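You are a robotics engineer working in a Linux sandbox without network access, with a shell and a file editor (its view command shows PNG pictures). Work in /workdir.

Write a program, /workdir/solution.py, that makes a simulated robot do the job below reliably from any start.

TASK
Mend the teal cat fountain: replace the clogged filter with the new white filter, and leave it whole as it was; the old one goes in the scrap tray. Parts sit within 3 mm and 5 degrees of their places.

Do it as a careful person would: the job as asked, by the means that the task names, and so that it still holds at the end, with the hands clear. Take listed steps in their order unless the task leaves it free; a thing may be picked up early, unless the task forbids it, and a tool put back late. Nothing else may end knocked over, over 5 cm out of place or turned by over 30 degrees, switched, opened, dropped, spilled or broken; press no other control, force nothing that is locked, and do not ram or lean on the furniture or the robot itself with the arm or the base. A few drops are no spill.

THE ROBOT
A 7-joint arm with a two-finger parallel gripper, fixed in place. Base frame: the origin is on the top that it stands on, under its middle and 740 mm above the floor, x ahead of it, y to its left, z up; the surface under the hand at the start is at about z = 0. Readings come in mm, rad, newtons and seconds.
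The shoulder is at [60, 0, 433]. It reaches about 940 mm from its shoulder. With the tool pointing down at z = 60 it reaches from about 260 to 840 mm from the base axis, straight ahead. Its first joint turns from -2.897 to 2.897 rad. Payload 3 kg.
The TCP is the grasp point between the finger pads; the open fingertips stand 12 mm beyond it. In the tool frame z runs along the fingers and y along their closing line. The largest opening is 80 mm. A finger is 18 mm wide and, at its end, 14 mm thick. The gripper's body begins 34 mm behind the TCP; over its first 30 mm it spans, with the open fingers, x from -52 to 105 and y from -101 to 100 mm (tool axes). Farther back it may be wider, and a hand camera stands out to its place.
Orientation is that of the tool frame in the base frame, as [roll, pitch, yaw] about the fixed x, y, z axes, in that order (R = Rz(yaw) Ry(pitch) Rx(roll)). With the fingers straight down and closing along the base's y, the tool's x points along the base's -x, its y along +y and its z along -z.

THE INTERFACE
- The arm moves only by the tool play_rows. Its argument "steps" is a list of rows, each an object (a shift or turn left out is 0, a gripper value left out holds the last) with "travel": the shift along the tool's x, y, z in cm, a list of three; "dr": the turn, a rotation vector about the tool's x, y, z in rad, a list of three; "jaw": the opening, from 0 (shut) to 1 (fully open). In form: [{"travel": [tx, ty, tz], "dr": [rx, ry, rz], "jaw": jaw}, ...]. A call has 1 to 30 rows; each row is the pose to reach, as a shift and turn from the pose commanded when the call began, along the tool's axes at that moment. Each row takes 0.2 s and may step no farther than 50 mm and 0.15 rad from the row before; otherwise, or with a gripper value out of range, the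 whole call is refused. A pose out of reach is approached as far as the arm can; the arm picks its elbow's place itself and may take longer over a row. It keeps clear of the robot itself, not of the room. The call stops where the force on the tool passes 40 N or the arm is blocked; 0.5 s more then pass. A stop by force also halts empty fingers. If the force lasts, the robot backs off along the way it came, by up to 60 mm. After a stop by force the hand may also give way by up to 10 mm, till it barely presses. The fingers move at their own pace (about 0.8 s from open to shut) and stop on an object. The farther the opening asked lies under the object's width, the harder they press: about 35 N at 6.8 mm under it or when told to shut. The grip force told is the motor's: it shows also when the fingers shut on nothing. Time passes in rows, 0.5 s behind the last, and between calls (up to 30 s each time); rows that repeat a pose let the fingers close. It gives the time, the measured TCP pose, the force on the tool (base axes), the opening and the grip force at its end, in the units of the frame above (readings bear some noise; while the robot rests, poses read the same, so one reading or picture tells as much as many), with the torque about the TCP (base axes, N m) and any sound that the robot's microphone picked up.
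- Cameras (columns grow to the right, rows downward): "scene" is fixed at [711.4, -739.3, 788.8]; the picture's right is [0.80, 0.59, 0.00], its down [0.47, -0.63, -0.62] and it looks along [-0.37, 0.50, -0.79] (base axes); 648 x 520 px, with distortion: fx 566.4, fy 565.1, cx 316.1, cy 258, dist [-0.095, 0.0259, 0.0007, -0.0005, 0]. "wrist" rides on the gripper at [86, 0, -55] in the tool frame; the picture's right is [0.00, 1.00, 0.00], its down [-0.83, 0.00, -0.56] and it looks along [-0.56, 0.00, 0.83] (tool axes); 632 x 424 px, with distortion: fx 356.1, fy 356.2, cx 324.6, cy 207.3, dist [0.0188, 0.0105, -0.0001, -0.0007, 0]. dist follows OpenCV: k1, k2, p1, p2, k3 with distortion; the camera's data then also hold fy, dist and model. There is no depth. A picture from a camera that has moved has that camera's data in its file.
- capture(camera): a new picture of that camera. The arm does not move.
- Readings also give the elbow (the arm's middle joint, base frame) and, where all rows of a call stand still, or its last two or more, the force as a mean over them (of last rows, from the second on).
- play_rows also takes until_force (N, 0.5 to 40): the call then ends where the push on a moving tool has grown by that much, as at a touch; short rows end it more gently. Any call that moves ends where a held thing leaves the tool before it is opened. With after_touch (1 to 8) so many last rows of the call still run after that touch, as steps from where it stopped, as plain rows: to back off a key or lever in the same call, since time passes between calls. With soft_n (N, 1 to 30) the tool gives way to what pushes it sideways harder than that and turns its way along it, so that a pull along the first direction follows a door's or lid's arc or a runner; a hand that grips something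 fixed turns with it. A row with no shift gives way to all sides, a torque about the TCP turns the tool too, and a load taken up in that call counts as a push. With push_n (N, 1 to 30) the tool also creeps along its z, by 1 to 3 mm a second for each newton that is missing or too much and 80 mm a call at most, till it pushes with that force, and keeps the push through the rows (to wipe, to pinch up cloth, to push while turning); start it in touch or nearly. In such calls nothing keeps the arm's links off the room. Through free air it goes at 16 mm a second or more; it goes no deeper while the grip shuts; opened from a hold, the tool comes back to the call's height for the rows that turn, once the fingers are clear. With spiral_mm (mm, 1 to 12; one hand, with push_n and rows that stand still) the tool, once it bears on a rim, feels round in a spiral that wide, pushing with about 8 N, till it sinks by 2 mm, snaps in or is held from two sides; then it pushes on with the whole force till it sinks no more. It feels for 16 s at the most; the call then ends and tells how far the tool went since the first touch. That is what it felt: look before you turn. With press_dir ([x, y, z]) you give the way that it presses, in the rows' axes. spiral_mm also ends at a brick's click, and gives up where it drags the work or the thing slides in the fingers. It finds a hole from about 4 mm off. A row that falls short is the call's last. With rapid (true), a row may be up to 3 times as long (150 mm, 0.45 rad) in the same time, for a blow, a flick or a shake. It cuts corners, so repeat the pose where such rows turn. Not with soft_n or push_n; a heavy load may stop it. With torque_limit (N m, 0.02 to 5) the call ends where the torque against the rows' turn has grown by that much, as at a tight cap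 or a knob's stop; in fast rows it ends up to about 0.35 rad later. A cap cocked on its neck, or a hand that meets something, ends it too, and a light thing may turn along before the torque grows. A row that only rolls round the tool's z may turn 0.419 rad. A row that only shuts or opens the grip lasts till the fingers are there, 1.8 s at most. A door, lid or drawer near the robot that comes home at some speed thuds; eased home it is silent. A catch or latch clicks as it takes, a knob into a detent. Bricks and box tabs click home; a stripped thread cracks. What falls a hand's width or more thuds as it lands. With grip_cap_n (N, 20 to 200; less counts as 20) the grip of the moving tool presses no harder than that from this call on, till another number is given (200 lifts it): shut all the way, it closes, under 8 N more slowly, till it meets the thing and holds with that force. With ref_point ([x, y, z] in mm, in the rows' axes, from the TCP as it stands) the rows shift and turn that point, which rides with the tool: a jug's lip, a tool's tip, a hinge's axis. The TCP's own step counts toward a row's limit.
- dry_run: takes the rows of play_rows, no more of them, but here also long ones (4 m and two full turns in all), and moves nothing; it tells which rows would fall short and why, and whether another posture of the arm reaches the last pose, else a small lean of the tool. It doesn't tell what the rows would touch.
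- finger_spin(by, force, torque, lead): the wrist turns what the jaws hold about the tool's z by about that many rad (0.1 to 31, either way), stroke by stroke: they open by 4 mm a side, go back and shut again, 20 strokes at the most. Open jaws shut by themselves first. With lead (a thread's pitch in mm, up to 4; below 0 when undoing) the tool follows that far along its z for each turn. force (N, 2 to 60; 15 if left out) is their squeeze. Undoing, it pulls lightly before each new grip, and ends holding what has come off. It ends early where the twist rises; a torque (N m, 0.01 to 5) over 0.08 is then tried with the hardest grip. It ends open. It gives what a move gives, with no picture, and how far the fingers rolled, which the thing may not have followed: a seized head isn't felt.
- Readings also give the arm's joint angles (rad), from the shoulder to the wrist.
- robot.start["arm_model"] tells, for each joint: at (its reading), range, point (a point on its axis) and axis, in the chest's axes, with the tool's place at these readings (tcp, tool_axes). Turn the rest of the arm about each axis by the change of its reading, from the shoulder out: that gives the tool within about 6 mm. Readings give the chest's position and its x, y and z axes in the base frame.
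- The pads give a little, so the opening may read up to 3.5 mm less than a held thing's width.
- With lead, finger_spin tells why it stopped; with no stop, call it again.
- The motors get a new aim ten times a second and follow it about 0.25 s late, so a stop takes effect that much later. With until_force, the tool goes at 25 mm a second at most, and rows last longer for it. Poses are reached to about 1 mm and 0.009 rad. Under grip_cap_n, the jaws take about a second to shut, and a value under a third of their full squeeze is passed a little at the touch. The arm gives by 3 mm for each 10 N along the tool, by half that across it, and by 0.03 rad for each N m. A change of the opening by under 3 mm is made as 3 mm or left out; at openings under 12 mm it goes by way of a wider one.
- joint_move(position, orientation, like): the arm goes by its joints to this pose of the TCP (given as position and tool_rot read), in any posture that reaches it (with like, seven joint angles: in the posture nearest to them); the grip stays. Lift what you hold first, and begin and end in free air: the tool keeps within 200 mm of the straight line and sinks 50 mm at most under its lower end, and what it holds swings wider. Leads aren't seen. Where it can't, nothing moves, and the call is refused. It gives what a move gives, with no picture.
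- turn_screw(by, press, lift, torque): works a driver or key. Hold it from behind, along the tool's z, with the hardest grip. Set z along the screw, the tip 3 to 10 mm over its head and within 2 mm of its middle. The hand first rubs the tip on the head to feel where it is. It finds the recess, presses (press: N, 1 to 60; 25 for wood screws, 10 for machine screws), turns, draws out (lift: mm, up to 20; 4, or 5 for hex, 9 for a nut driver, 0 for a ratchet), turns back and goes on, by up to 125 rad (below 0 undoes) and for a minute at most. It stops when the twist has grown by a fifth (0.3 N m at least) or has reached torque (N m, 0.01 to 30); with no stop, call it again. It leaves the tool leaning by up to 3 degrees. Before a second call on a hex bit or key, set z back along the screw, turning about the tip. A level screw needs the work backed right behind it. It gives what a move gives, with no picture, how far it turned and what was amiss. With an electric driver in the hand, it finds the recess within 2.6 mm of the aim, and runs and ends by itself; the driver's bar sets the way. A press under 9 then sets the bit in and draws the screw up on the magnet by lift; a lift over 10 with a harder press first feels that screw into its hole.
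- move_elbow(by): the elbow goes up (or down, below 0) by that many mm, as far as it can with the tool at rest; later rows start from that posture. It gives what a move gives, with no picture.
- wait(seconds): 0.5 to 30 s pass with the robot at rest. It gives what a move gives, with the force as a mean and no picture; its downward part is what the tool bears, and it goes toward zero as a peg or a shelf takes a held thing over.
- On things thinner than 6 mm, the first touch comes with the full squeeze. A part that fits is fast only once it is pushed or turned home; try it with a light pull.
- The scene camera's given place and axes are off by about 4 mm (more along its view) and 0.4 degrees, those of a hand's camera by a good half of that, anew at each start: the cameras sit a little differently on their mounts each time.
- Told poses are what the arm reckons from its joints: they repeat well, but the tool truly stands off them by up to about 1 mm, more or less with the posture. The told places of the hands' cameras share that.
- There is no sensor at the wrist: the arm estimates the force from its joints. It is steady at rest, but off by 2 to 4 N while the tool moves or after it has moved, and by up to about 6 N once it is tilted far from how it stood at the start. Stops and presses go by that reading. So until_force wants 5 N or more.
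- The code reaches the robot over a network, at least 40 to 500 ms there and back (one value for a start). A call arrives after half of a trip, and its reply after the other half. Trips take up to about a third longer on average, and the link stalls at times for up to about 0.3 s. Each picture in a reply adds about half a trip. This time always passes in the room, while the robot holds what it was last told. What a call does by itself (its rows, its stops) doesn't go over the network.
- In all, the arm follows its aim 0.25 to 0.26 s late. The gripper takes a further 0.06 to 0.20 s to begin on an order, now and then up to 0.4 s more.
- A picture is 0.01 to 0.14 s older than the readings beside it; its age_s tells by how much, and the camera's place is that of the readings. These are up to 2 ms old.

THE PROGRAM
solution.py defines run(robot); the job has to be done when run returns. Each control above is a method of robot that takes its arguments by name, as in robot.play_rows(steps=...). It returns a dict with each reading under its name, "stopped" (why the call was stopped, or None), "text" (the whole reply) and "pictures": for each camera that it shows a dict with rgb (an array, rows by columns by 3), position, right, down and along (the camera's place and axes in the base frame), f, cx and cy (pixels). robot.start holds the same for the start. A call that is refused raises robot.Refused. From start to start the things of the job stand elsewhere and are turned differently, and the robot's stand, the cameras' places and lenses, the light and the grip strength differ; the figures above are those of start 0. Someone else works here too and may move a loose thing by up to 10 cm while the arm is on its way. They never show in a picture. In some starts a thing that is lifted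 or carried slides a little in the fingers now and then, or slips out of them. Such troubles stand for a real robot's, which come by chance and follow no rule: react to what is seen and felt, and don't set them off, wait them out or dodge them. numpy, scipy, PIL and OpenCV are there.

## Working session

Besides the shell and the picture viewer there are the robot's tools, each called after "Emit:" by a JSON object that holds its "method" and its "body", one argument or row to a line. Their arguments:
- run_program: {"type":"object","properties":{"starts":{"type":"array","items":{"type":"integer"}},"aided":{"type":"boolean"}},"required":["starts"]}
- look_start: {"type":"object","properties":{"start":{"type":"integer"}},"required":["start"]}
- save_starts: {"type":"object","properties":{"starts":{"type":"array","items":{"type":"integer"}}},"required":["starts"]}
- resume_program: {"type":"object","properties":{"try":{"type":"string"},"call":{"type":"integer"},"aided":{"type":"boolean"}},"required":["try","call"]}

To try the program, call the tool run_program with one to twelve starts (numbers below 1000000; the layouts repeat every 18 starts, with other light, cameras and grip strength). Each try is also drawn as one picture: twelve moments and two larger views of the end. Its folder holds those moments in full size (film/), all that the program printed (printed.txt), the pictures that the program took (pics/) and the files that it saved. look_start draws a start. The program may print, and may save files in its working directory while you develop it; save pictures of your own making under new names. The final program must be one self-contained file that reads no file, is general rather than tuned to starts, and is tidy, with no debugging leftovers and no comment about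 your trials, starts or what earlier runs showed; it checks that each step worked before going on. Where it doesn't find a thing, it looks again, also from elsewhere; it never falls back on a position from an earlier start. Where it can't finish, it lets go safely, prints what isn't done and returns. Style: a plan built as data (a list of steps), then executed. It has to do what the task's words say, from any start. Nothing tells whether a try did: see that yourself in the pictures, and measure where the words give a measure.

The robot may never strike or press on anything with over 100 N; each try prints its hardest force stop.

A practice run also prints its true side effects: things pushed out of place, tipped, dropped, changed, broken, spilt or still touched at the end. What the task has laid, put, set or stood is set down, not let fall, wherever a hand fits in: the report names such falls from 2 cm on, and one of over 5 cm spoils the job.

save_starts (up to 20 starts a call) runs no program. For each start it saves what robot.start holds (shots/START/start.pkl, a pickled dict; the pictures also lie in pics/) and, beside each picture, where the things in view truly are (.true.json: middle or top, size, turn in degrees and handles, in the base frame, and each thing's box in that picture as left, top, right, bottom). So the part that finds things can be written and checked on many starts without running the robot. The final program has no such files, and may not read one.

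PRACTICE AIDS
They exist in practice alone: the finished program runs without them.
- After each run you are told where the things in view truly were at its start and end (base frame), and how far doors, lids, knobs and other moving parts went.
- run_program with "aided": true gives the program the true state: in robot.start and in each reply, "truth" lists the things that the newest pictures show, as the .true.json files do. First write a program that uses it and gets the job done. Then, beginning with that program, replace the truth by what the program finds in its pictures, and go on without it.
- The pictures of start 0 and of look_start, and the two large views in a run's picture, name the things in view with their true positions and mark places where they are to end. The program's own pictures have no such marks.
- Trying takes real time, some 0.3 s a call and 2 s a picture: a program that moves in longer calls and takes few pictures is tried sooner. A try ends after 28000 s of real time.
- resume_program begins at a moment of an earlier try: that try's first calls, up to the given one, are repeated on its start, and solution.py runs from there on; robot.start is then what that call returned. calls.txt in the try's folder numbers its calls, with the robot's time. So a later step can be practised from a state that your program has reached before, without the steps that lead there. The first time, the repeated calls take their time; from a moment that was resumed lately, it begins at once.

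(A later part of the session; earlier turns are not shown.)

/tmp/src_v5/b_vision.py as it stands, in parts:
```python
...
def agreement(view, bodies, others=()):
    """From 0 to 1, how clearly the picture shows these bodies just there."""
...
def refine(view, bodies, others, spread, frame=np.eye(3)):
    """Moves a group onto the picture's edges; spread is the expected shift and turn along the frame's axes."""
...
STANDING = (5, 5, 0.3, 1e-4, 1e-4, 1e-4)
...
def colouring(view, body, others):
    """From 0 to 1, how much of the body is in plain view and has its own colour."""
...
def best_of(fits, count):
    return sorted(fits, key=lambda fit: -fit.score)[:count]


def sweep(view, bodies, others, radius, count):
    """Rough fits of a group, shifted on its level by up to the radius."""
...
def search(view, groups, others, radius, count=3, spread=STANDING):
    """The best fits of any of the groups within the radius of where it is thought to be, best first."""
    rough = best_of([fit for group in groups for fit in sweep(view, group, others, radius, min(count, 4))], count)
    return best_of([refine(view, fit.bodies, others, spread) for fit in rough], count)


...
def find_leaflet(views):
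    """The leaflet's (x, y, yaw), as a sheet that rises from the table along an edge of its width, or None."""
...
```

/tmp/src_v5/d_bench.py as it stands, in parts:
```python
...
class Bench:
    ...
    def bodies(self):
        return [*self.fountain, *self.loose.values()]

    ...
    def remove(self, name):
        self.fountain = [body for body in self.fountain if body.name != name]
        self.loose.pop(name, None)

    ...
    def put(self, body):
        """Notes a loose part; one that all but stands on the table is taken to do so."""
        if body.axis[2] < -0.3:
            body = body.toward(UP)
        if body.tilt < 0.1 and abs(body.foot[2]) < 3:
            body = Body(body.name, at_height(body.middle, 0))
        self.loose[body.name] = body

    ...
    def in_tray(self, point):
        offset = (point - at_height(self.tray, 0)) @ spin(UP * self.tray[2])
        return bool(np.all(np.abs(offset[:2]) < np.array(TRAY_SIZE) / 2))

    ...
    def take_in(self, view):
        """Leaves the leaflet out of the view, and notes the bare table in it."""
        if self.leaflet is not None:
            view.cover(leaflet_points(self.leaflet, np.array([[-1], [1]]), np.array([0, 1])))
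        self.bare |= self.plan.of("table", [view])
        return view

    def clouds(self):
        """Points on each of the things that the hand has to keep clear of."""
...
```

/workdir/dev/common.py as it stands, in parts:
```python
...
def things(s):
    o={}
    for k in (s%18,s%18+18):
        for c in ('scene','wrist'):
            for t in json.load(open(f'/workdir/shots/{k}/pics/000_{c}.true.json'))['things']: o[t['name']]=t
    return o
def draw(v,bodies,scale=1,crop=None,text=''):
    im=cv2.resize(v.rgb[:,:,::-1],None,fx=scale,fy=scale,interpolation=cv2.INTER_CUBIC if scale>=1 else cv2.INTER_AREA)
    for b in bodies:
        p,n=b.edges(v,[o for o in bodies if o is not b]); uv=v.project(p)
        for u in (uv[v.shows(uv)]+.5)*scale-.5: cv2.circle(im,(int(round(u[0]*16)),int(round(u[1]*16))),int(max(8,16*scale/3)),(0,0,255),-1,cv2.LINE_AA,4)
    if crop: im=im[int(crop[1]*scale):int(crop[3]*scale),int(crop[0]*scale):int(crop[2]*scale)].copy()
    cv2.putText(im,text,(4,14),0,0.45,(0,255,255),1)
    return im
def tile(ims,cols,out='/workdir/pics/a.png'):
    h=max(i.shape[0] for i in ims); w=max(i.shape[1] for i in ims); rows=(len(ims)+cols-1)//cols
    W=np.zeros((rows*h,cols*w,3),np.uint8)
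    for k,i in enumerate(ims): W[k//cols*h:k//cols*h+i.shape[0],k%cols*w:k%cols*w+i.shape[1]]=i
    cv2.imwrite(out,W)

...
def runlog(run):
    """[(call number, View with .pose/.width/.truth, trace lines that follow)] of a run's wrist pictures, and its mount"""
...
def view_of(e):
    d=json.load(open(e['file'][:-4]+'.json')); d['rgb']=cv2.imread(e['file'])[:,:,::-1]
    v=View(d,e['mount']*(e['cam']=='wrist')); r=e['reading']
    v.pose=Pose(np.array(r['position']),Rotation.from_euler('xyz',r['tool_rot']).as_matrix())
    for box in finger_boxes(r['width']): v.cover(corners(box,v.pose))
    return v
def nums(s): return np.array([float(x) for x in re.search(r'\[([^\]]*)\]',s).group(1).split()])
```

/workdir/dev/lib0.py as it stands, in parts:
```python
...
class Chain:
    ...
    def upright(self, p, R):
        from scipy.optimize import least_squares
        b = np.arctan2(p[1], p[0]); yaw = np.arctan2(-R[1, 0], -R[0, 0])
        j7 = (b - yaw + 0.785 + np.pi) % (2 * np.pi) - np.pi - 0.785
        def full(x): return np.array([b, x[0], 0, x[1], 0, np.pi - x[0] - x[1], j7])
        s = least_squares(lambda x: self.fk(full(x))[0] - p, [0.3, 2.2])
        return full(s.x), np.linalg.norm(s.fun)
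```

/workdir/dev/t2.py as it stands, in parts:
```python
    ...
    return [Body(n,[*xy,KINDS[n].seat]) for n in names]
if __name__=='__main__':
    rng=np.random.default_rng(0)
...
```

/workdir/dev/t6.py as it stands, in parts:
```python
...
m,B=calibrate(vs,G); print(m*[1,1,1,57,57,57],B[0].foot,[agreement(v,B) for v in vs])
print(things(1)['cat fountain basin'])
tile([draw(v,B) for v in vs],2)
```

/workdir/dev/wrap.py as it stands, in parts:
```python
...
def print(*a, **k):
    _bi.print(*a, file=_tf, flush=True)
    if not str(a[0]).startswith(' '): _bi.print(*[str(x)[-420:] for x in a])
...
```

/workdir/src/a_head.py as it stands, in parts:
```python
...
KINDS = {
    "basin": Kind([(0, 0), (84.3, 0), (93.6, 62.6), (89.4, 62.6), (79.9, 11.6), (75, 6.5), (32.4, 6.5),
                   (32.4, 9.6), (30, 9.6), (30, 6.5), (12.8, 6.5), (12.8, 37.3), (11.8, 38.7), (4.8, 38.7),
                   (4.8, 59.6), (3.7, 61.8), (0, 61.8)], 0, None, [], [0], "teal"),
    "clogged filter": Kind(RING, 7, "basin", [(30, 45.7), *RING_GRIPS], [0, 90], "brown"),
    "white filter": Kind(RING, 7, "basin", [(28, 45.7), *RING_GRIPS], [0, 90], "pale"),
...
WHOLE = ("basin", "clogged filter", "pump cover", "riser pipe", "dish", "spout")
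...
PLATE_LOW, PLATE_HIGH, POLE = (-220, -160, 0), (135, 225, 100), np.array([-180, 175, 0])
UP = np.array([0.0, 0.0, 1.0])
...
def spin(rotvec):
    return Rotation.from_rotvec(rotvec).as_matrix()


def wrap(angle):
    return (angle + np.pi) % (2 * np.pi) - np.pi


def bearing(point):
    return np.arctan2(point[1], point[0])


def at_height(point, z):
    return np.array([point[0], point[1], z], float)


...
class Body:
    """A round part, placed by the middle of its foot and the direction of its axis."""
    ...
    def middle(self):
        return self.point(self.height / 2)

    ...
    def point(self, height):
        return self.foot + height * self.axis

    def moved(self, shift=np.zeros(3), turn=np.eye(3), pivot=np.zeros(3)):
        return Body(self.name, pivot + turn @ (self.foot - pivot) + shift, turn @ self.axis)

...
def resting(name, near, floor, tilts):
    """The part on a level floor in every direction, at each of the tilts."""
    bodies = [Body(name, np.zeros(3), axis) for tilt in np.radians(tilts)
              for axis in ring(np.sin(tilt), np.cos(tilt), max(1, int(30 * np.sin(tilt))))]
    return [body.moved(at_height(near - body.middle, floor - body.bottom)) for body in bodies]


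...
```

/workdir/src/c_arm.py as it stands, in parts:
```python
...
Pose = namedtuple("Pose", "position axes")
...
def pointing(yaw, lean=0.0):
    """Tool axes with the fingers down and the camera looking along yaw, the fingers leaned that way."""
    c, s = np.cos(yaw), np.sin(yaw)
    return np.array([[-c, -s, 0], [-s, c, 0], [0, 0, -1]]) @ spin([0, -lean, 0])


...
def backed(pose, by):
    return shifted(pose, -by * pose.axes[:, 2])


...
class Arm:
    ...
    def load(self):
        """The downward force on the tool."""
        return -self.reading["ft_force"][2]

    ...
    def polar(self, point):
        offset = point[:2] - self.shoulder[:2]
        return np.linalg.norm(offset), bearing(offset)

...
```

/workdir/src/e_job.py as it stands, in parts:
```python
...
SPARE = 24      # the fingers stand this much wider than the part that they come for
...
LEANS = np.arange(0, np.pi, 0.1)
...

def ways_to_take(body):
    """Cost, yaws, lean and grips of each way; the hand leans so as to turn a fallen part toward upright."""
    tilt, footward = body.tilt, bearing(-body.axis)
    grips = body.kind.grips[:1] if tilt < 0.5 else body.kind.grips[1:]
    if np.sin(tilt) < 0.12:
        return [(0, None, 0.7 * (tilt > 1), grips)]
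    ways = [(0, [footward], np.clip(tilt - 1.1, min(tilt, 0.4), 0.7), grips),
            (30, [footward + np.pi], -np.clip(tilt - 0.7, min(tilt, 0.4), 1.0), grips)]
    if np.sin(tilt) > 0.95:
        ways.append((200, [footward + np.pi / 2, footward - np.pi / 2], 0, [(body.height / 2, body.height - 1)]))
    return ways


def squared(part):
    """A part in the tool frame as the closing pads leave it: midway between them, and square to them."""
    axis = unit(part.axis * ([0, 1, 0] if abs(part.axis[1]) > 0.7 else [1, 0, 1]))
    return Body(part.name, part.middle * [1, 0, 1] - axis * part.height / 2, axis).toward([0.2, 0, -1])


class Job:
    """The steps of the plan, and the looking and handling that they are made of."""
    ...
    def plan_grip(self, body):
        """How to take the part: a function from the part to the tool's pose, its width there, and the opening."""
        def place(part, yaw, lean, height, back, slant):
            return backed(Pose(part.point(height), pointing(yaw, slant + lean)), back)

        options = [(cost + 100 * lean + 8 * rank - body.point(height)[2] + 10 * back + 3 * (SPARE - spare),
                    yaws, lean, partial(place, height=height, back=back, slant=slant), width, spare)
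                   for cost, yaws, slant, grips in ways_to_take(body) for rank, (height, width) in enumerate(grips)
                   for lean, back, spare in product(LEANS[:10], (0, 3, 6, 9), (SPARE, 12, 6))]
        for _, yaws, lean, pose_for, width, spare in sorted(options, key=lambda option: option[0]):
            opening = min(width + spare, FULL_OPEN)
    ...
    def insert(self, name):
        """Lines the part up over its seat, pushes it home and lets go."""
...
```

```bash
cd /workdir; python dev/sumr.py 056 | cut -c1-330; for s in 103 107; do echo == $s; awk '/STEP take off the riser/,0' runs/056_start$s/trace.txt | cut -c1-190 | grep -v "^    search n[0-9]* r[0-9]* [a-z ]*\[\]" | head -32; done
```

```text
start101 q0.5 |fi |sp |di !! the dish slipped out of the fingers. |pi H[0.3, -0.6, 61.4]/0.4/0.71 |co pop@n2 |scr |fi |co snap |pi snap |di !! the dish slipped out of the fingers. |sp snap |cl
start102 q2.4 |fi |sp |di |pi !!67.6  94.7] fountain [453.8  85.5   0. ] !!e riser pipe slipped out of the fingers. |co |scr |fi |co snap |pi snap |di !!38.3 133.9] fountain [453.5  85.    0. ] thud !! the dish slipped out of the fingers. |sp snap |cl
start103 q0.5 |fi |sp |di !!81.1  69.3] fountain [293.1 363.2   0. ] !! the dish slipped out of the fingers. |pi !!e riser pipe slipped out of the fingers. !! the hand cannot get at the riser pipe. !! the hand cannot get at the riser pipe. !! the hand cannot get at the riser pipe. !! the hand cannot get at the riser pipe. !!ish;
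start104 q0.6 |fi |sp |di !!28.3 115.7] fountain [278.6 433.9   0. ] thud !! the dish slipped out of the fingers. |pi |co |scr |fi |co snap |pi snap |di !!65.5 133.6] fountain [278.4 433.9   0. ] !! the dish slipped out of the fingers. |sp s10 SP17(-0.6,-0.2,-9.8) snap |cl
start106 q1.0 |fi |sp |di !!20.  115.3] fountain [259.  449.5   0. ] thud !! the dish slipped out of the fingers. |pi |co |scr |fi |co snap |pi snap |di |sp !!45.5 133.5] fountain [259.2 449.2   0. ] thud !! the spout slipped out of the fingers. H[0.1, -0.0, 13.6]/-0.0/0.37 s9 SP17(-0.6,-0.6,-9.9) snap |cl
start107 q1.2 |fi |sp !!04.3 134.8] fountain [325.  451.2   0. ] thud !! the spout slipped out of the fingers. |di |pi !!e riser pipe slipped out of the fingers. !! the hand cannot get at the riser pipe. !! the hand cannot get at the riser pipe. !! the hand cannot get at the riser pipe. !! the hand cannot get at the riser pipe. 
start108 q1.7 |fi |sp pop@n2 |di |pi !!   24.7] fountain [ 299.7 -179.4    0. ] !!e riser pipe slipped out of the fingers. H[-1.2, -0.2, 49.7]/0.1/0.58 |co |scr |fi !!   87.5] fountain [ 299.9 -179.3    0. ] !!white filter slipped out of the fingers. H[-21.3, -0.2, 0.3]/-88.6/0.66 |co snap |pi snap |di |sp snap |cl
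start110 q0.7 |fi |sp !!47.3 117.7] fountain [274.2 327.7   0. ] thud !! the spout slipped out of the fingers. H[-1.9, -0.0, -7.6]/-149.2/0.67 s2 H[-8.3, 0.2, 1.4]/-80.4/0.76 |di |pi |co |scr !!79.   89.4] fountain [273.8 327.6   0. ] !!ogged filter slipped out of the fingers. H[0.4, 0.1, 33.7]/0.5/0.53 |fi |co snap |pi snap |di
start111 q0.9 |fi |sp |di |pi !!60.5  24.6] fountain [142.2 519.5   0. ] !!e riser pipe slipped out of the fingers. |co |scr |fi |co snap |pi snap |di !!37.8 133.7] fountain [142.3 519.5   0. ] !! the dish slipped out of the fingers. H[-9.1, -0.0, 13.8]/-40.0/0.82 |sp snap |cl
start113 q0.6 |fi |sp |di |pi !!e riser pipe slipped out of the fingers. H[-43.5, 0.0, -1.4]/-97.1/0.36 |co |scr |fi |co !!05.   28.5] fountain [422.4 128.6   0. ] !!e pump cover slipped out of the fingers. !! the hand cannot get at the pump cover. !! the hand cannot get at the pump cover. !!he arm did not get there (out of reac
start115 q0.3 |fi |sp !!92.1  79.1] fountain [206.1 649.2   0. ] !! the spout slipped out of the fingers. |di H[-0.6, -0.7, 24.8]/0.2/0.77 |pi |co |scr |fi !!35.8  34.9] fountain [206.4 649.2   0. ] !!white filter slipped out of the fingers. |co snap |pi snap |di s5 SP10(-0.5,-1.0,0.0) SP10(-0.3,1.0,0.0) !! the dish did not go h
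start117 q1.9 |fi |sp pop@n2 |di |pi |co !!4.3  135.8] fountain [351.9  -0.4   0. ] thud !!e pump cover slipped out of the fingers. |scr |fi !!37.4  87.3] fountain [352.2  -0.    0. ] !!white filter slipped out of the fingers. !!white filter slipped out of the fingers. H[5.8, 0.7, 36.3]/15.1/0.63 |co snap |pi snap |di |sp snap |
== 103
 STEP take off the riser pipe
    plan_grip riser pipe [293.1 363.2  46.9] tilt 0.0 head 0 {'height': 42.0, 'back': 0.0, 'slant': 0.0, 'yaw': 1.02, 'lean': 0.0} 0.1s
  #49 t114  n18  p [292.4, 363.7, 137.9] rot [-3.14, -0.0, -2.13] q [ 1.2  0.3 -0.1  2.6  0.2  0.2 -0.2] F [ 1.1  0.6 -0.3] w 37.4  
  #50 pic wrist
    search n1 r20 basin [293.3 363.1   0.2] tilt 0.0 head 15 col 0.71 [0.66, 0.66, 0.6] 0.4s
    search n1 r6 riser pipe [293.4 363.2  47. ] tilt 0.1 head -80 col 1.00 [0.7, 0.69, 0.54] 0.1s
  #51 t117  n11 {'until_force': 6} p [293.2, 363.3, 88.8] rot [-3.14, -0.0, -2.13] q [ 1.1  0.5 -0.1  2.5  0.3  0.1 -0.2] F [0.8 2.  1.2] w 37.4  
  #52 t118  n2  p [293.2, 363.3, 88.8] rot [3.14, -0.0, -2.12] q [ 1.1  0.5 -0.1  2.5  0.3  0.1 -0.2] F [0.9 1.9 1.1] w 16.6  
  #53 t120  n2  p [293.6, 363.0, 88.9] rot [-3.14, -0.0, -2.12] q [ 1.1  0.5 -0.1  2.5  0.3  0.1 -0.2] F [1.3 2.  1.2] w 13.3  
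  #54 t123  n12  p [293.5, 363.1, 91.4] rot [-3.14, -0.0, -2.12] q [ 1.1  0.5 -0.1  2.5  0.3  0.1 -0.2] F [1.  1.6 0.3] w 13.3  {'heard': 'pop'}
  #55 t124  n5  p [293.6, 363.2, 96.9] rot [-3.14, -0.0, -2.12] q [ 1.1  0.5 -0.1  2.5  0.2  0.1 -0.2] F [0.9 1.2 0.1] w 13.3  
    free_spot (array([624.1, 396.2,   0. ]), np.float64(0.0)) 0.0s
  #56 t127  n15  p [471.2, 405.8, 137.3] rot [-3.14, -0.0, -2.13] q [ 1.   0.6 -0.2  2.1  0.2  0.5 -0.4] F [0.8 0.1 1.4] w 0.0 stopped in row 11: the held thing left the tool; the commanded 
While trying to take off the riser pipe: the riser pipe slipped out of the fingers.
  #57 t132  n22  p [471.3, 406.0, 230.3] rot [3.14, -0.0, 2.63] q [ 1.2  0.4 -0.5  2.1  0.3  0.7  1.1] F [0.7 0.3 0.4] w 79.6  
  #58 t133  n2  p [471.4, 405.9, 229.6] rot [-3.14, -0.0, 2.62] q [ 1.2  0.4 -0.5  2.1  0.3  0.7  1.1] F [0.9 0.  0. ] w 79.6  
  #59 pic wrist
    search n30 r276 riser pipe [366.9 235.7  18.6] tilt 100.8 head 160 col 0.47 [0.34, 0.3, 0.3] 24.8s
    search n30 r90 riser pipe [356.9 275.8  25.7] tilt 103.6 head 141 col 0.00 [0.59, 0.55, 0.53] 1.2s
    search n30 r90 riser pipe [363.8 292.7  43.8] tilt 102.0 head 145 col 0.00 [0.48, 0.46, 0.45] 1.3s
    search n30 r90 riser pipe [376.3 320.6  62.6] tilt 99.8 head 158 col 0.01 [0.4, 0.37, 0.36] 1.4s
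    search n30 r90 riser pipe [373.2 279.6  79.4] tilt 100.6 head 159 col 0.37 [0.43, 0.35, 0.34] 1.6s
    search n258 r90 riser pipe [357.8 277.1  26.7] tilt 103.8 head 142 col 0.00 [0.6, 0.57, 0.56] 7.7s
    search n258 r90 riser pipe [384.9 367.9  42. ] tilt 86.3 head -177 col 0.00 [0.51, 0.5, 0.47] 9.4s
    search n258 r90 riser pipe [369.7 272.3  76.9] tilt 116.2 head 136 col 0.37 [0.49, 0.42, 0.37] 11.7s
    search n258 r90 riser pipe [374.2 289.4  93.5] tilt 116.4 head 135 col 0.35 [0.46, 0.38, 0.37] 12.3s
  #60 t167  n16  p [471.7, 405.8, 230.1] rot [-3.14, 0.0, -2.37] q [ 1.   0.4 -0.2  2.1  0.1  0.6 -0.1] F [ 0.3 -0.3 -0.2] w 79.6  
  #61 pic wrist
    search n30 r276 riser pipe [410.3 425.3  21. ] tilt 101.6 head 147 col 1.00 [0.75, 0.42, 0.35] 19.2s
While trying to take off the riser pipe: the hand cannot get at the riser pipe.
  #62 t193  n18  p [385.0, 441.6, 230.0] rot [3.14, 0.0, -0.91] q [ 0.9  0.3  0.   2.2 -0.   0.6 -1.3] F [0.9 1.2 0.6] w 79.6  
  #63 pic wrist
== 107
 STEP take off the riser pipe
    plan_grip riser pipe [325.2 451.2  46.9] tilt 0.0 head 0 {'height': 42.0, 'back': 0.0, 'slant': 0.0, 'yaw': 1.05, 'lean': 0.0} 0.1s
  #48 t106  n15  p [325.5, 450.5, 139.0] rot [3.14, 0.0, -2.09] q [ 0.7  0.5  0.3  2.3 -0.3  0.4  0.2] F [ 2.4  0.4 -1. ] w 37.4  
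  #49 pic wrist
    search n1 r20 basin [325.2 451.3  -0.1] tilt 0.0 head 99 col 0.72 [0.64, 0.64, 0.56] 0.4s
    search n1 r6 riser pipe [325.3 451.4  46.5] tilt 0.1 head 76 col 0.98 [0.66, 0.66, 0.53] 0.1s
  #50 t109  n11 {'until_force': 6} p [325.6, 451.3, 89.1] rot [3.14, 0.0, -2.09] q [ 0.8  0.6  0.2  2.2 -0.4  0.3  0.3] F [0.7 2.3 2.2] w 37.4  
  #51 t111  n2  p [325.6, 451.3, 89.0] rot [3.14, 0.0, -2.09] q [ 0.8  0.6  0.2  2.2 -0.4  0.3  0.3] F [0.8 2.3 2.2] w 16.7  
  #52 t113  n2  p [325.5, 451.4, 89.1] rot [3.14, 0.0, -2.09] q [ 0.8  0.6  0.2  2.2 -0.4  0.3  0.3] F [0.8 2.2 1.9] w 13.3  
  #53 t116  n12  p [325.4, 451.4, 92.3] rot [3.14, 0.0, -2.09] q [ 0.8  0.6  0.2  2.2 -0.4  0.3  0.3] F [1.1 0.5 0.4] w 13.3  {'heard': 'pop'}
  #54 t117  n5  p [325.2, 451.6, 97.1] rot [3.14, 0.0, -2.09] q [ 0.8  0.6  0.2  2.2 -0.4  0.3  0.3] F [ 2.4 -0.7  0.2] w 12.9  
    free_spot (array([408. , 155.9,   0. ]), np.float64(0.0)) 0.0s
  #55 t120  n21  p [404.5, 262.5, 137.7] rot [3.13, 0.0, -2.09] q [ 0.4  0.4  0.2  2.6 -0.3  0.2 -0.2] F [ 0.8  2.  -0.2] w 0.0 stopped in row 11: the held thing left the tool; the commanded
While trying to take off the riser pipe: the riser pipe slipped out of the fingers.
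  #56 t125  n22  p [404.3, 262.3, 229.4] rot [3.14, 0.0, 2.55] q [ 0.3  0.1  0.3  2.6 -0.   0.5  1.3] F [ 1.3  0.8 -0.7] w 79.9  
  #57 t126  n3  p [404.3, 262.2, 229.3] rot [3.14, 0.0, 2.49] q [ 0.3  0.1  0.3  2.6 -0.   0.5  1.3] F [ 0.8 -0.3 -0.5] w 79.9  
  #58 pic wrist
    search n30 r276 riser pipe [439.3 300.1  17.7] tilt 99.6 head -58 col 0.99 [0.66, 0.44, 0.39] 22.6s
    plan_grip riser pipe [439.3 300.1  17.7] tilt 99.6 head -58 {'height': 30.75, 'back': 9.0, 'slant': 0.0, 'yaw': 0.56, 'lean': 0.0} 1.0s
  #59 t155  n22  p [455.0, 273.7, 71.5] rot [-3.14, -0.0, -2.58] q [ 0.4  0.6  0.1  2.3 -0.4  0.2  0.4] F [0.3 0.3 1. ] w 79.9  
  #60 pic wrist
    search n2 r20 riser pipe [438.  298.2  21. ] tilt 102.0 head -57 col 0.99 [0.54, 0.53, 0.4] 0.2s
    plan_grip riser pipe [438.  298.2  21. ] tilt 102.0 head -57 {'height': 19.0, 'back': 9.0, 'slant': 0.68, 'yaw': 2.15, 'lean': -0.6} 0.3s
  #61 t161  n22  p [450.6, 278.3, 135.9] rot [3.14, 0.08, -1.01] q [-0.1  0.5  0.6  2.4 -0.7  0.4 -1.1] F [ 0.6  2.4 -1.1] w 46.9  
  #62 t163  n6  p [450.8, 278.7, 75.5] rot [-3.14, 0.08, -0.99] q [ 0.   0.7  0.4  2.3 -0.8  0.3 -1. ] F [-0.4  1.5  1.8] w 46.9  
  #63 pic wrist
    search n2 r20 riser pipe [440.3 299.5  18.3] tilt 101.6 head -58 col 1.00 [0.62, 0.5, 0.4] 0.2s
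While trying to take off the riser pipe: the hand cannot get at the riser pipe.
  #64 t168  n12  p [455.9, 274.2, 230.1] rot [-3.14, -0.0, -1.24] q [-0.3  0.3  0.9  2.4 -0.4  0.6 -1. ] F [0.4 1.7 0.6] w 79.9  
  #65 pic wrist
    search n30 r276 riser pipe [344.2 474.9  17.9] tilt 100.9 head -145 col 0.00 [0.65, 0.53, 0.51] 22.5s
    search n10 r6 riser pipe [319.9 444.8  47.7] tilt 1.9 head -17 col 0.49 [0.14, 0.12, 0.11] 0.2s
```

```bash
cd /workdir; awk '/STEP fit the pump cover/,0' runs/056_start113/trace.txt | cut -c1-190 | head -70
```

```text
 STEP fit the pump cover
    plan_grip pump cover [624.3 204.6   0. ] tilt 0.0 head 0 {'height': 29.0, 'back': 0.0, 'slant': 0.0, 'yaw': 0.12, 'lean': 0.0} 0.1s
  #121 t327  n13  p [624.4, 204.0, 78.4] rot [-3.14, -0.0, -3.03] q [ 0.4  0.8 -0.   1.9  0.   0.4  0.2] F [-0.7 -1.  -0.4] w 80.0  
  #122 pic wrist
    search n2 r20 pump cover [624.2 204.7  -0.2] tilt 0.0 head -71 col 0.87 [0.68, 0.68, 0.68] 0.2s
  #123 t331  n11 {'until_force': 6} p [624.5, 204.8, 28.4] rot [-3.14, -0.0, -3.03] q [ 0.4  0.9 -0.   1.9  0.   0.4  0.2] F [-1.   0.2  0.6] w 80.0  
  #124 t332  n2  p [624.4, 204.8, 28.3] rot [-3.14, -0.0, -3.03] q [ 0.4  0.9 -0.   1.9  0.   0.4  0.2] F [-1.   0.2  0.5] w 58.9  
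  #125 t334  n2  p [624.2, 204.8, 29.1] rot [-3.14, -0.0, -3.03] q [ 0.4  0.9 -0.   1.9  0.   0.4  0.2] F [0.  0.3 0.5] w 56.2  
  #126 t337  n12  p [624.3, 204.9, 32.0] rot [-3.14, -0.0, -3.03] q [ 0.4  0.9 -0.   1.9  0.   0.4  0.2] F [-0.1 -0.5 -0.8] w 56.2  
  #127 t339  n5  p [624.1, 204.9, 36.5] rot [-3.14, -0.0, -3.03] q [ 0.4  0.9 -0.   1.9  0.   0.4  0.2] F [-0.7 -0.7 -1.3] w 56.2  
  #128 t340  n1  p [623.9, 205.0, 57.6] rot [-3.14, -0.0, -3.03] q [ 0.4  0.8 -0.   1.9  0.   0.4  0.2] F [ 0.3 -0.6 -1.6] w 56.2  
DROP pump cover [624.  205.   28.5] fountain [422.4 128.6   0. ]
  #129 t341  n2  p [624.1, 205.1, 57.7] rot [-3.14, -0.0, -3.03] q [ 0.4  0.8 -0.   1.9  0.   0.4  0.2] F [ 0.3 -0.6 -1.3] w 67.9  
  #130 t342  n3  p [624.1, 205.1, 57.7] rot [-3.14, -0.0, -3.03] q [ 0.4  0.8 -0.   1.9  0.   0.4  0.2] F [ 0.3 -0.5 -1.2] w 67.9  
  #131 t344  n2  p [624.1, 205.1, 57.6] rot [-3.14, -0.0, -3.03] q [ 0.4  0.8 -0.   1.9  0.   0.4  0.2] F [ 0.3 -0.6 -1.3] w 0.0  
While trying to fit the pump cover: the pump cover slipped out of the fingers.
  #132 t349  n22  p [624.3, 204.6, 229.8] rot [-3.14, 0.0, -1.68] q [ 0.1  0.4  0.2  2.  -0.2  0.7 -1. ] F [-0.6 -0.9  0.6] w 80.0  
  #133 t351  n5  p [623.8, 204.6, 229.8] rot [-3.14, -0.0, -1.49] q [ 0.1  0.4  0.3  2.  -0.2  0.7 -1.2] F [ 0.2 -1.   0.4] w 80.0  
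  #134 pic wrist
    search n32 r276 pump cover [638.1 300.   29.4] tilt 91.2 head 179 col 0.49 [0.68, 0.51, 0.5] 10.8s
    search n10 r6 pump cover[] 0.0s
    plan_grip pump cover [638.1 300.   29.4] tilt 91.2 head 179 {'height': 19.45, 'back': 9.0, 'slant': 0.0, 'yaw': 1.56, 'lean': 0.2} 2.1s
  #135 t367  n12  p [618.2, 288.2, 86.6] rot [-3.14, 0.2, -1.58] q [ 0.1  0.8  0.3  1.9 -0.1  0.4 -1.1] F [ 0.4 -0.9 -0.1] w 62.0  
  #136 pic wrist
    search n2 r20 pump cover [637.6 295.4  32. ] tilt 94.9 head 173 col 0.41 [0.77, 0.77, 0.42] 0.2s
While trying to fit the pump cover: the hand cannot get at the pump cover.
  #137 t375  n22  p [617.8, 297.8, 230.4] rot [3.14, 0.0, -2.65] q [ 0.4  0.5  0.1  1.9 -0.1  0.7  0. ] F [ 0.3 -0.7 -0.2] w 80.0  
  #138 t376  n1  p [617.9, 297.6, 230.4] rot [3.14, 0.0, -2.65] q [ 0.4  0.5  0.1  1.9 -0.1  0.7  0. ] F [ 0.3 -0.7 -0.2] w 80.0  
  #139 pic wrist
    search n32 r276 pump cover [683.  535.   27.1] tilt 84.7 head -30 col 0.58 [0.79, 0.7, 0.59] 15.0s
While trying to fit the pump cover: the hand cannot get at the pump cover.
  #140 t397  n22  p [600.8, 440.2, 409.9] rot [3.12, -0.0, 2.53] q [ 0.7  0.5  0.   1.5 -0.   1.2  1.3] F [ -5.4 -11.9   0.2] w 80.0  
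While trying to fit the pump cover: the arm did not get there (out of reach).
  #141 t400  n22  p [611.0, 430.9, 420.7] rot [3.11, -0.02, 2.9] q [ 0.6  0.5  0.1  1.4 -0.   1.2  0.9] F [-1.1 -2.  -0.3] w 80.0 stopped in row 12: the force on the tool passed its limit at
While trying to fit the pump cover: the arm did not get there (stopped in row 12: the force on the tool passed its limit at 40 N (the readings are from after the stop); the commanded pose is
  #142 t401  n2  p [611.1, 431.0, 420.6] rot [3.12, -0.02, 2.9] q [ 0.6  0.5  0.1  1.4 -0.   1.2  0.9] F [ 0.8 -2.6 -0.2] w 80.0  {'stops so far': '1, the hardest at 40 N'}
Not done: fit the pump cover; fit the riser pipe; fit the dish; fit the spout; take the hand clear.
```

```bash
cd /workdir; cat dev/slips.py | head -30; python - <<'EOF'
import sys; sys.path.insert(0,'dev')
from common import *
ims=[]
for run,ns in (('056_start113',(134,136,139)),('056_start103',(61,63)),('056_start107',(58,))):
    for e in runlog(run):
        if e['n'] in ns:
            v=view_of(e); ims.append(draw(v,[],0.8,text='%s #%d'%(run,e['n'])))
tile(ims,3)
EOF
```

```text
import glob,re
n=0
for f in sorted(glob.glob('/workdir/runs/*/trace.txt')):
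    L=open(f).read().split('\n'); picks=sum('plan_grip' in l for l in L)
    if picks>3: n+=1
    for i,l in enumerate(L):
        if 'slipped out' in l and not any('DROP' in x for x in L[max(0,i-5):i]):
            prev=[re.sub(r' rot .*? w',' w',x)[:130] for x in L[max(0,i-6):i] if x.startswith('  #') and ' pic ' not in x][-2:]
            nxt=[x.strip()[:90] for x in L[i:i+60] if 'plan_grip' in x][:1]
            print(f[14:26],l[16:60]); print('   ',*prev,*nxt,sep='\n      ')
print(n)
```

View /workdir/pics/a.png

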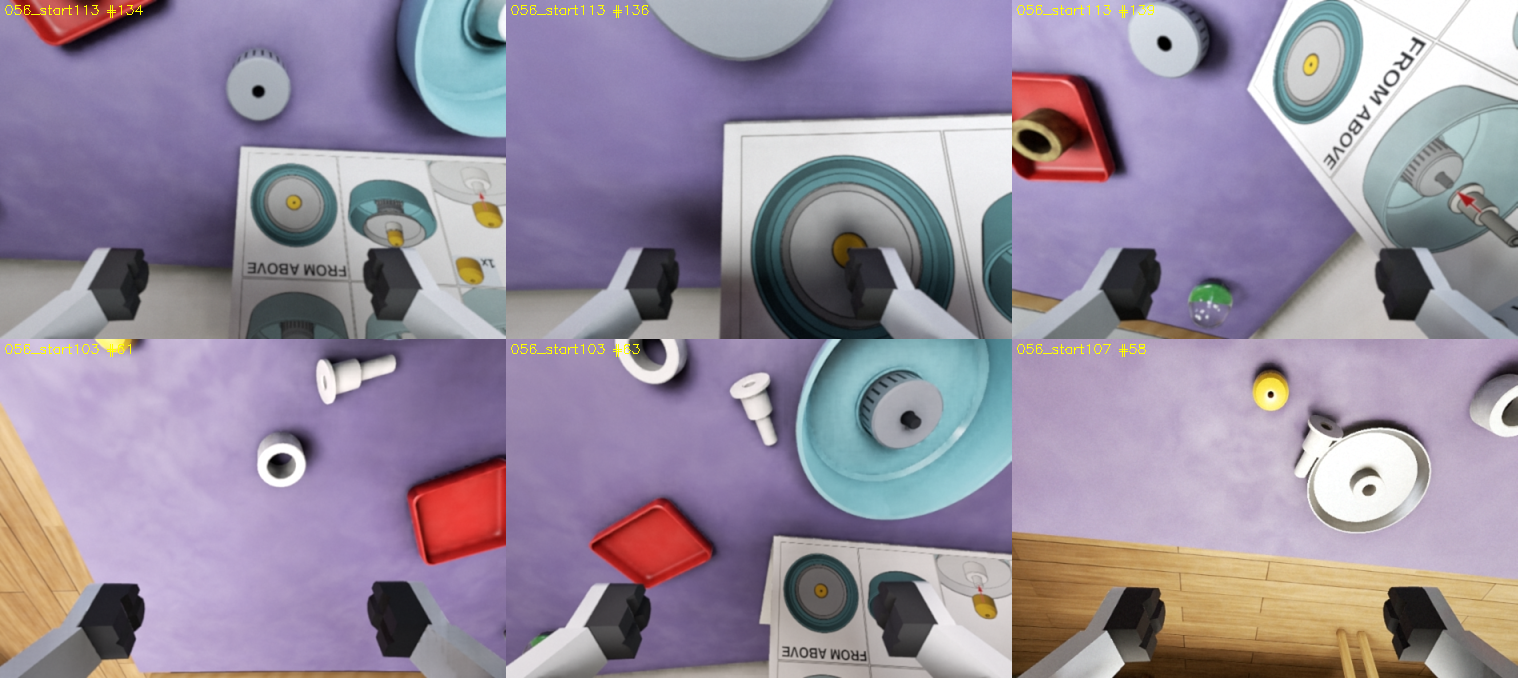

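```bash
cd /workdir; grep -H "find_leaflet" runs/05[46]_*/trace.txt | sed 's/runs.//; s/.trace.txt: *find_leaflet//' ; cat > dev/e11.py <<'EOF'
from common import *
run='056_start113'; T=open(f'/workdir/runs/{run}/trace.txt').read()
leaf=nums(re.search(r'find_leaflet .*',T).group(0))
e=[e for e in runlog(run) if e['n']==134][0]; v=view_of(e)
print(leaf)
b=Body('pump cover',(625,205,0)); print(agreement(v,[b]), refine(v,[b],[],STANDING).score, colouring(v,b,[]))
print([ (f.bodies[0].foot,f.score) for f in sweep(v,[Body('pump cover',(624,205,0))],[],276,4)])
rough=best_of([fit for g in resting('pump cover',np.array([624,205,0.]),0,[0,90,180]) for fit in sweep(v,[g],[],276,4)],14)
for f in rough: print(f.bodies[0].middle,round(np.degrees(f.bodies[0].tilt)),round(f.score,2))
EOF
PYTHONPATH=$PYTHONPATH:dev python dev/e11.py
```

```text
054_start100 [  0.  458.    0.8] 0.8s
054_start105 [391.  514.    4.6] 0.9s
054_start90 [447.  -45.    5.7] 0.8s
054_start91 [135.  560.    0.8] 0.9s
054_start92 [280. 742.   1.] 0.9s
054_start93 [384.  593.    4.5] 0.8s
054_start94 [135.  447.    0.8] 0.9s
054_start95 [424. 287.   0.] 0.9s
054_start96 [114.  482.    0.5] 0.8s
054_start97 [388.  568.    4.7] 0.8s
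054_start98 [490.  239.    6.2] 0.9s
054_start99 [517. 235.   0.] 0.8s
056_start101 [ 47.  530.    0.9] 0.7s
056_start102 [453. 372.   0.] 0.8s
056_start103 [ 91.  461.    0.6] 0.7s
056_start104 [135.  596.    0.9] 0.8s
056_start106 [195.  611.    0.8] 0.8s
056_start107 [131.  493.    0.9] 0.7s
056_start108 [479.  -44.    5.7] 0.9s
056_start110 [197.  647.    0.9] 0.8s
056_start111 [401.  590.    4.5] 0.7s
056_start113 [416.  286.    0.1] 0.7s
056_start115 [385.  570.    4.7] 0.8s
056_start117 [507. 238.   0.] 0.8s
[416.  286.    0.1]
0.38762745778104046 0.5031328969690483 0.988
[(array([624.  , 203.27,   0.  ]), np.float64(0.4991893615722656)), (array([569.  , 350.79,   0.  ]), np.float64(0.31029143231980344)), (array([440.48, 372.25,   0.  ]), np.float64(0.3029682275020715)), (array([476.75, 349.8 ,   0.  ]), np.float64(0.29527750680612963))]
[624.   203.27  19.45] 0 0.5
[659.52 438.3   28.6 ] 90 0.41
[416.42 369.58  28.6 ] 90 0.41
[621.49 440.79  28.6 ] 90 0.41
[436.42 384.7   28.6 ] 90 0.4
[659.33 460.46  28.6 ] 90 0.39
[619.66 368.02  28.6 ] 90 0.38
[469.3  412.92  28.6 ] 90 0.38
[644.38 418.12  28.6 ] 90 0.37
[439.05 392.58  28.6 ] 90 0.36
[619.96 300.96  28.6 ] 90 0.36
[619.33 404.56  28.6 ] 90 0.36
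[436.42 376.81  28.6 ] 90 0.35
[457.57 369.05  28.6 ] 90 0.35
```

```bash
cd /workdir; python - <<'EOF'
import glob,re,collections
n=0; C=collections.Counter(); R=[]
for f in sorted(glob.glob('/workdir/runs/*/trace.txt')):
    L=open(f).read().split('\n')
    if sum('plan_grip' in l for l in L)<3: continue
    n+=1; s=[]
    for i,l in enumerate(L):
        if 'slipped out' in l and not any('DROP' in x for x in L[max(0,i-6):i]):
            m=re.search(r'stopped in row (\d+)',L[i-1]); s.append(l[16:].split(':')[0]+'@'+(m.group(1) if m else '?'))
    if s: print(f[14:26],s)
print(n)
EOF
sed -n 1,200p runs/056_start115/trace.txt >/dev/null; awk '/STEP fit the dish/,/STEP fit the spout/' runs/056_start115/trace.txt | cut -c1-210 | grep -v "search n2" | tail -24
```

```text
022_start16/ ['take off the riser pipe@10']
023_start22/ ['take off the dish@4', 'fit the dish@6', 'fit the dish@4']
031_start24/ ['take off the pump cover@4']
054_start99/ ['take off the dish@4', 'take off the dish@5']
056_start101 ['take off the dish@5', 'fit the dish@3']
056_start103 ['take off the riser pipe@11']
056_start107 ['take off the riser pipe@11']
056_start113 ['take off the riser pipe@11']
056_start117 ['fit the white filter@7']
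82
    search n1 r130 basin [206.4 648.7  -0.1] tilt 0.0 head 71 col 0.39 [0.54, 0.15, 0.0] 1.6s
  #157 t370  n22 {'until_force': 6} p [205.7, 647.8, 98.7] rot [3.14, -0.0, -1.79] q [ 1.5  0.9 -0.1  1.7  0.2  0.6 -0.1] F [-2.8  0.   1.1] w 32.6  
  #158 t371  n4 {'until_force': 6} p [205.8, 648.0, 97.1] rot [3.14, -0.0, -1.79] q [ 1.5  0.9 -0.1  1.7  0.2  0.6 -0.1] F [-2.2 -1.2  1.7] w 32.6 stopped in row 3: touch 
  #159 t373  n4 {'until_force': 9} p [205.9, 648.4, 97.1] rot [3.14, -0.0, -1.79] q [ 1.5  0.9 -0.1  1.7  0.2  0.6 -0.1] F [-1.8  0.   1.4] w 32.6 stopped in row 4: touch 
    lower short 5.3 0.0s
  #160 t377  n1 {'push_n': 10, 'spiral_mm': 3} p [205.5, 647.8, 97.2] rot [3.14, 0.01, -1.79] q [ 1.4  0.9 -0.1  1.7  0.1  0.6 -0.1] F [-3.9  1.  -0.7] w 32.6 stopped in row 1: it sank and bears again, or is he
  #161 t383  n1 {'push_n': 10, 'spiral_mm': 3} p [205.1, 648.9, 97.1] rot [3.14, 0.0, -1.8] q [ 1.4  0.9 -0.1  1.7  0.1  0.6 -0.1] F [-3.1 -3.   3. ] w 32.6 stopped in row 1: it sank and bears again, or is held
  #162 t386  n12  p [205.3, 649.0, 99.8] rot [3.14, 0.0, -1.8] q [ 1.4  0.9 -0.1  1.7  0.1  0.6 -0.1] F [-1.7 -1.3 -1.2] w 32.6  
  #163 t388  n5  p [205.3, 648.8, 104.9] rot [3.14, 0.0, -1.8] q [ 1.4  0.8 -0.1  1.7  0.1  0.6 -0.1] F [-4.5 -1.7  0.7] w 32.6  
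  #164 t389  n3  p [205.7, 649.3, 150.3] rot [-3.14, 0.0, -1.8] q [ 1.4  0.8 -0.1  1.7  0.1  0.7 -0.1] F [-2.5 -1.6 -0.1] w 32.6  
While trying to fit the dish: the dish did not go home.
  #165 t390  n2  p [206.3, 648.7, 150.2] rot [-3.14, 0.0, -1.8] q [ 1.4  0.8 -0.1  1.7  0.1  0.7 -0.1] F [-2.7 -1.6 -1.2] w 32.6  
  #166 pic wrist
    measure_held HELD dish [-0.1 -0.4 22.3] lean 0.6 agree 0.74 1.4s
    search n1 r20 basin [206.4 648.5  -0. ] tilt 0.0 head 87 col 0.35 [0.57, 0.57, 0.25] 0.2s
  #167 t397  n22 {'until_force': 6} p [206.1, 648.1, 99.1] rot [3.14, 0.01, -1.79] q [ 1.4  0.9 -0.1  1.7  0.1  0.6 -0.1] F [-2.  -0.8  2.2] w 32.6  
  #168 t398  n2 {'until_force': 6} p [206.0, 648.6, 96.9] rot [3.14, 0.01, -1.79] q [ 1.4  0.9 -0.1  1.7  0.1  0.6 -0.1] F [-2.2 -2.8  7. ] w 32.6  
    lower short -0.2 0.0s
  #169 t400  n2  p [206.1, 648.5, 96.9] rot [3.14, 0.01, -1.79] q [ 1.4  0.9 -0.1  1.7  0.1  0.6 -0.1] F [-2.  -0.9  0.8] w 46.6  
  #170 t401  n3  p [205.8, 647.5, 144.0] rot [3.14, 0.01, -1.79] q [ 1.4  0.8 -0.1  1.7  0.1  0.6 -0.1] F [-3.4  0.9  0.9] w 46.6  
  #171 pic wrist
    search n1 r20 basin [206.5 648.4  -0.1] tilt 0.0 head 13 col 0.19 [0.67, 0.66, 0.53] 0.4s
    search n1 r6 dish [206.7 648.7  74.8] tilt 0.2 head 104 col 0.87 [0.7, 0.7, 0.43] 0.1s
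 STEP fit the spout
```

```bash
cd /workdir; cat > dev/cov.py <<'EOF'
from common import *
import collections
class R:
    Refused=Exception
    def __init__(s,k): s.start=pickle.load(open(f'/workdir/shots/{k}/start.pkl','rb'))
def job_for(k,top='pump cover',dish=True):
    j=Job(R(k)); t=things(k); b=j.bench
    b.leaflet=find_leaflet(j.first_views)
    for v in j.first_views: b.take_in(v)
    c=at_height(t['cat fountain basin']['middle'],0)
    b.fountain=[Body(n,c+UP*KINDS[n].seat) for n in WHOLE[:WHOLE.index(top)+1]]
    b.put(Body('white filter',at_height(t['white filter']['middle'],0)))
    s=t['scrap']; b.tray=np.array([*s['top'][:2],np.radians(s['turned_deg'] if 'turned_deg' in s else [v for kk,v in s.items() if 'turn' in kk][0])])
    j.yaw=j.arm.polar(c)[1]
    return j,c
def lying(name,p,a):
    tilt=np.radians(KINDS[name].rests[1]); b=Body(name,np.zeros(3),[np.sin(tilt)*np.cos(a),np.sin(tilt)*np.sin(a),np.cos(tilt)])
    return b.moved(at_height(p-b.middle,-b.bottom))
def samples(j,centre,r0,r1,name,n,rng):
    out=[]; pts=np.concatenate(j.bench.clouds())
    while len(out)<n:
        a=rng.uniform(0,7); r=rng.uniform(r0,r1); p=centre+r*np.array([np.cos(a),np.sin(a),0])
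        L=j.bench.leaflet
        if ((p-at_height(L,0))@spin(UP*L[2]))[1]>-60: continue
        b=lying(name,p,rng.uniform(0,7))
        if cdist(b.cloud,pts).min()>3.5 and not j.bench.in_tray(p) and not (PLATE_LOW[0]<p[0]<PLATE_HIGH[0]+60 and PLATE_LOW[1]<p[1]<PLATE_HIGH[1]+60): out.append((r,a,b))
    return out
if __name__=='__main__':
    rng=np.random.default_rng(0)
    for name in ('riser pipe','spout','white filter','pump cover'):
        res=[]; t0=time.time()
        for k in (13,17,5):
            j,c=job_for(k,'basin')
            for r,a,b in samples(j,c,100,175,name,10,rng):
                j.bench.put(b)
                try: g=j.plan_grip(b); ok=g is not None
                except Trouble: ok=False
                j.bench.remove(name)
                res.append((round(r),round(np.degrees(np.arccos(abs(np.cos(bearing(b.axis)-a))))),ok))
        print(name,'%.0fs'%(time.time()-t0),'fail',sorted(x[:2] for x in res if not x[2]),'of',len(res),flush=True)
EOF
PYTHONPATH=$PYTHONPATH:dev timeout 570 python dev/cov.py
```

```text
Traceback (most recent call last):
  File "/workdir/dev/cov.py", line 33, in <module>
    j,c=job_for(k,'basin')
        ~~~~~~~^^^^^^^^^^^
  File "/workdir/dev/cov.py", line 10, in job_for
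    c=at_height(t['cat fountain basin']['middle'],0)
                ~~~~~~~~~~~~~~~~~~~~~~~^^^^^^^^^^
KeyError: 'middle'
```

```bash
cd /workdir; PYTHONPATH=$PYTHONPATH:dev python -c "
from common import *
t=things(13); print(t['cat fountain basin'],t['scrap'])"
```

```text
{'name': 'cat fountain basin', 'centre': [293.0, 363.0, 32.0], 'size': [184.0, 184.0, 63.0], 'yaw': 18.0, 'tilt': 0, 'foot_top_z': [0.0, 63.0], 'box': [224, 263, 359, 367]} {'name': 'scrap', 'top': [393.0, 659.0, 4.0], 'size': [114.0, 94.0], 'yaw': 69.0}
```

```bash
cd /workdir; sed -i "s/\['middle'\]/['centre']/g; s/np.radians(s\['turned_deg'\].*\[0\])\])/np.radians(s['yaw'])])/" dev/cov.py; PYTHONPATH=$PYTHONPATH:dev timeout 570 python dev/cov.py
```

```text
riser pipe 19s fail [(109, 78), (117, 73), (120, 59), (124, 9), (131, 21), (132, 48), (137, 88), (146, 74), (146, 78), (152, 75), (155, 25), (162, 78), (170, 59), (170, 84), (171, 66), (172, 53)] of 30
spout 25s fail [(106, 23), (114, 38), (123, 23), (137, 39), (138, 48), (162, 31), (166, 31)] of 30
white filter 15s fail [] of 30
pump cover 8s fail [] of 30
```

```bash
cd /workdir; python - <<'EOF'
p='src/e_job.py'; s=open(p).read()
def rep(a,b):
    global s
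    assert s.count(a)==1,(s.count(a),a); s=s.replace(a,b)
rep('''        def place(part, yaw, lean, height, back, slant):
            return backed(Pose(part.point(height), pointing(yaw, slant + lean)), back)

        options = [(cost + 100 * lean + 8 * rank - body.point(height)[2] + 10 * back + 3 * (SPARE - spare),
                    yaws, lean, partial(place, height=height, back=back, slant=slant), width, spare)
                   for cost, yaws, slant, grips in ways_to_take(body) for rank, (height, width) in enumerate(grips)
                   for lean, back, spare in product(LEANS[:10], (0, 3, 6, 9), (SPARE, 12, 6))]
''','''        def place(part, yaw, lean, height, back, slant, roll):
            return backed(Pose(part.point(height), spin(roll * part.axis) @ pointing(yaw, slant + lean)), back)

        options = [(cost + 100 * lean + 8 * rank - body.point(height)[2] + 10 * back + 3 * (SPARE - spare),
                    yaws, lean, partial(place, height=height, back=back, slant=slant, roll=roll), width, spare)
                   for cost, yaws, slant, roll, grips in ways_to_take(body)
                   for rank, (height, width) in enumerate(grips)
                   for lean, back, spare in product(LEANS[:10], (0, 3, 6, 9), (SPARE, 12, 6))]
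''')
old=s[s.index("def ways_to_take(body):"):s.index("def squared(part):")]
rep(old,'''def ways_to_take(body):
    """Cost, yaws, lean, roll round the part's axis and grips of each way to take it.

    The hand leans so as to turn a fallen part toward upright.
    """
    tilt, footward = body.tilt, bearing(-body.axis)
    grips = body.kind.grips[:1] if tilt < 0.5 else body.kind.grips[1:]
    if np.sin(tilt) < 0.12:
        return [(0, None, 0.7 * (tilt > 1), 0, grips)]
    ways = []
    for roll in (0, 0.1, -0.1, 0.2, -0.2, 0.3, -0.3):
        ways += [(200 * abs(roll), [footward], np.clip(tilt - 1.1, min(tilt, 0.4), 0.7), roll, grips),
                 (200 * abs(roll) + 30, [footward + np.pi], -np.clip(tilt - 0.7, min(tilt, 0.4), 1.0), roll, grips)]
    if np.sin(tilt) > 0.95:
        ways.append((200, [footward + np.pi / 2, footward - np.pi / 2], 0, 0, [(body.height / 2, body.height - 1)]))
    return ways


''')
open(p,'w').write(s)
EOF
sed -i "s/for name in ('riser pipe','spout','white filter','pump cover'):/for name in ('riser pipe','spout'):/" dev/cov.py; PYTHONPATH=$PYTHONPATH:dev timeout 570 python dev/cov.py
```

```text
riser pipe 37s fail [(109, 78), (117, 73), (120, 59), (124, 9), (146, 74), (152, 75), (155, 25), (172, 53)] of 30
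spout 56s fail [(106, 23), (114, 38), (123, 23), (138, 48)] of 30
```

```bash
cd /workdir; cat > dev/cov2.py <<'EOF'
from cov import *
rng=np.random.default_rng(0)
for name in ('riser pipe',):
    for k in (13,17,5):
        j,c=job_for(k,'basin')
        for r,a,b in samples(j,c,100,175,name,10,rng):
            j.bench.put(b)
            try: g=j.plan_grip(b)
            except Trouble:
                cl=j.bench.clouds(); 
                j.bench.put(b); f=j.bench.fountain; 
                keep=j.bench.clouds; j.bench.clouds=lambda:[b.cloud]
                try: j.plan_grip(b); free=True
                except Trouble: free=False
                del j.bench.clouds
                print(k,round(r),b.middle.round(),'shoulder dist',round(j.arm.polar(b.middle)[0]),'axis vs radial',round(np.degrees(wrap(bearing(b.axis)-j.arm.polar(b.middle)[1]))),'gaps',[round(cdist(b.cloud,x).min()) for x in cl],'free',free)
            j.bench.remove(name)
EOF
PYTHONPATH=$PYTHONPATH:dev timeout 570 python dev/cov2.py
```

```text
13 120 [263. 247.  13.] shoulder dist 319 axis vs radial -34 gaps [16, 252, 121, 349, 227, 433] free True
13 155 [223. 225.  13.] shoulder dist 278 axis vs radial 164 gaps [33, 292, 108, 371, 229, 435] free True
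13 109 [400. 385.  13.] shoulder dist 513 axis vs radial -140 gaps [13, 55, 303, 169, 173, 379] free True
13 146 [267. 219.  13.] shoulder dist 301 axis vs radial 107 gaps [49, 273, 135, 381, 248, 455] free True
13 152 [269. 213.  13.] shoulder dist 299 axis vs radial 110 gaps [54, 275, 137, 385, 255, 461] free True
17 124 [244. 357.  13.] shoulder dist 401 axis vs radial 176 gaps [6, 235, 165, 256, 155, 361] free True
17 117 [442. 445.  13.] shoulder dist 586 axis vs radial -159 gaps [19, 39, 361, 182, 245, 451] free True
5 172 [252. 151.  13.] shoulder dist 244 axis vs radial -173 gaps [53, 331, 128, 415, 92, 297] free True
```

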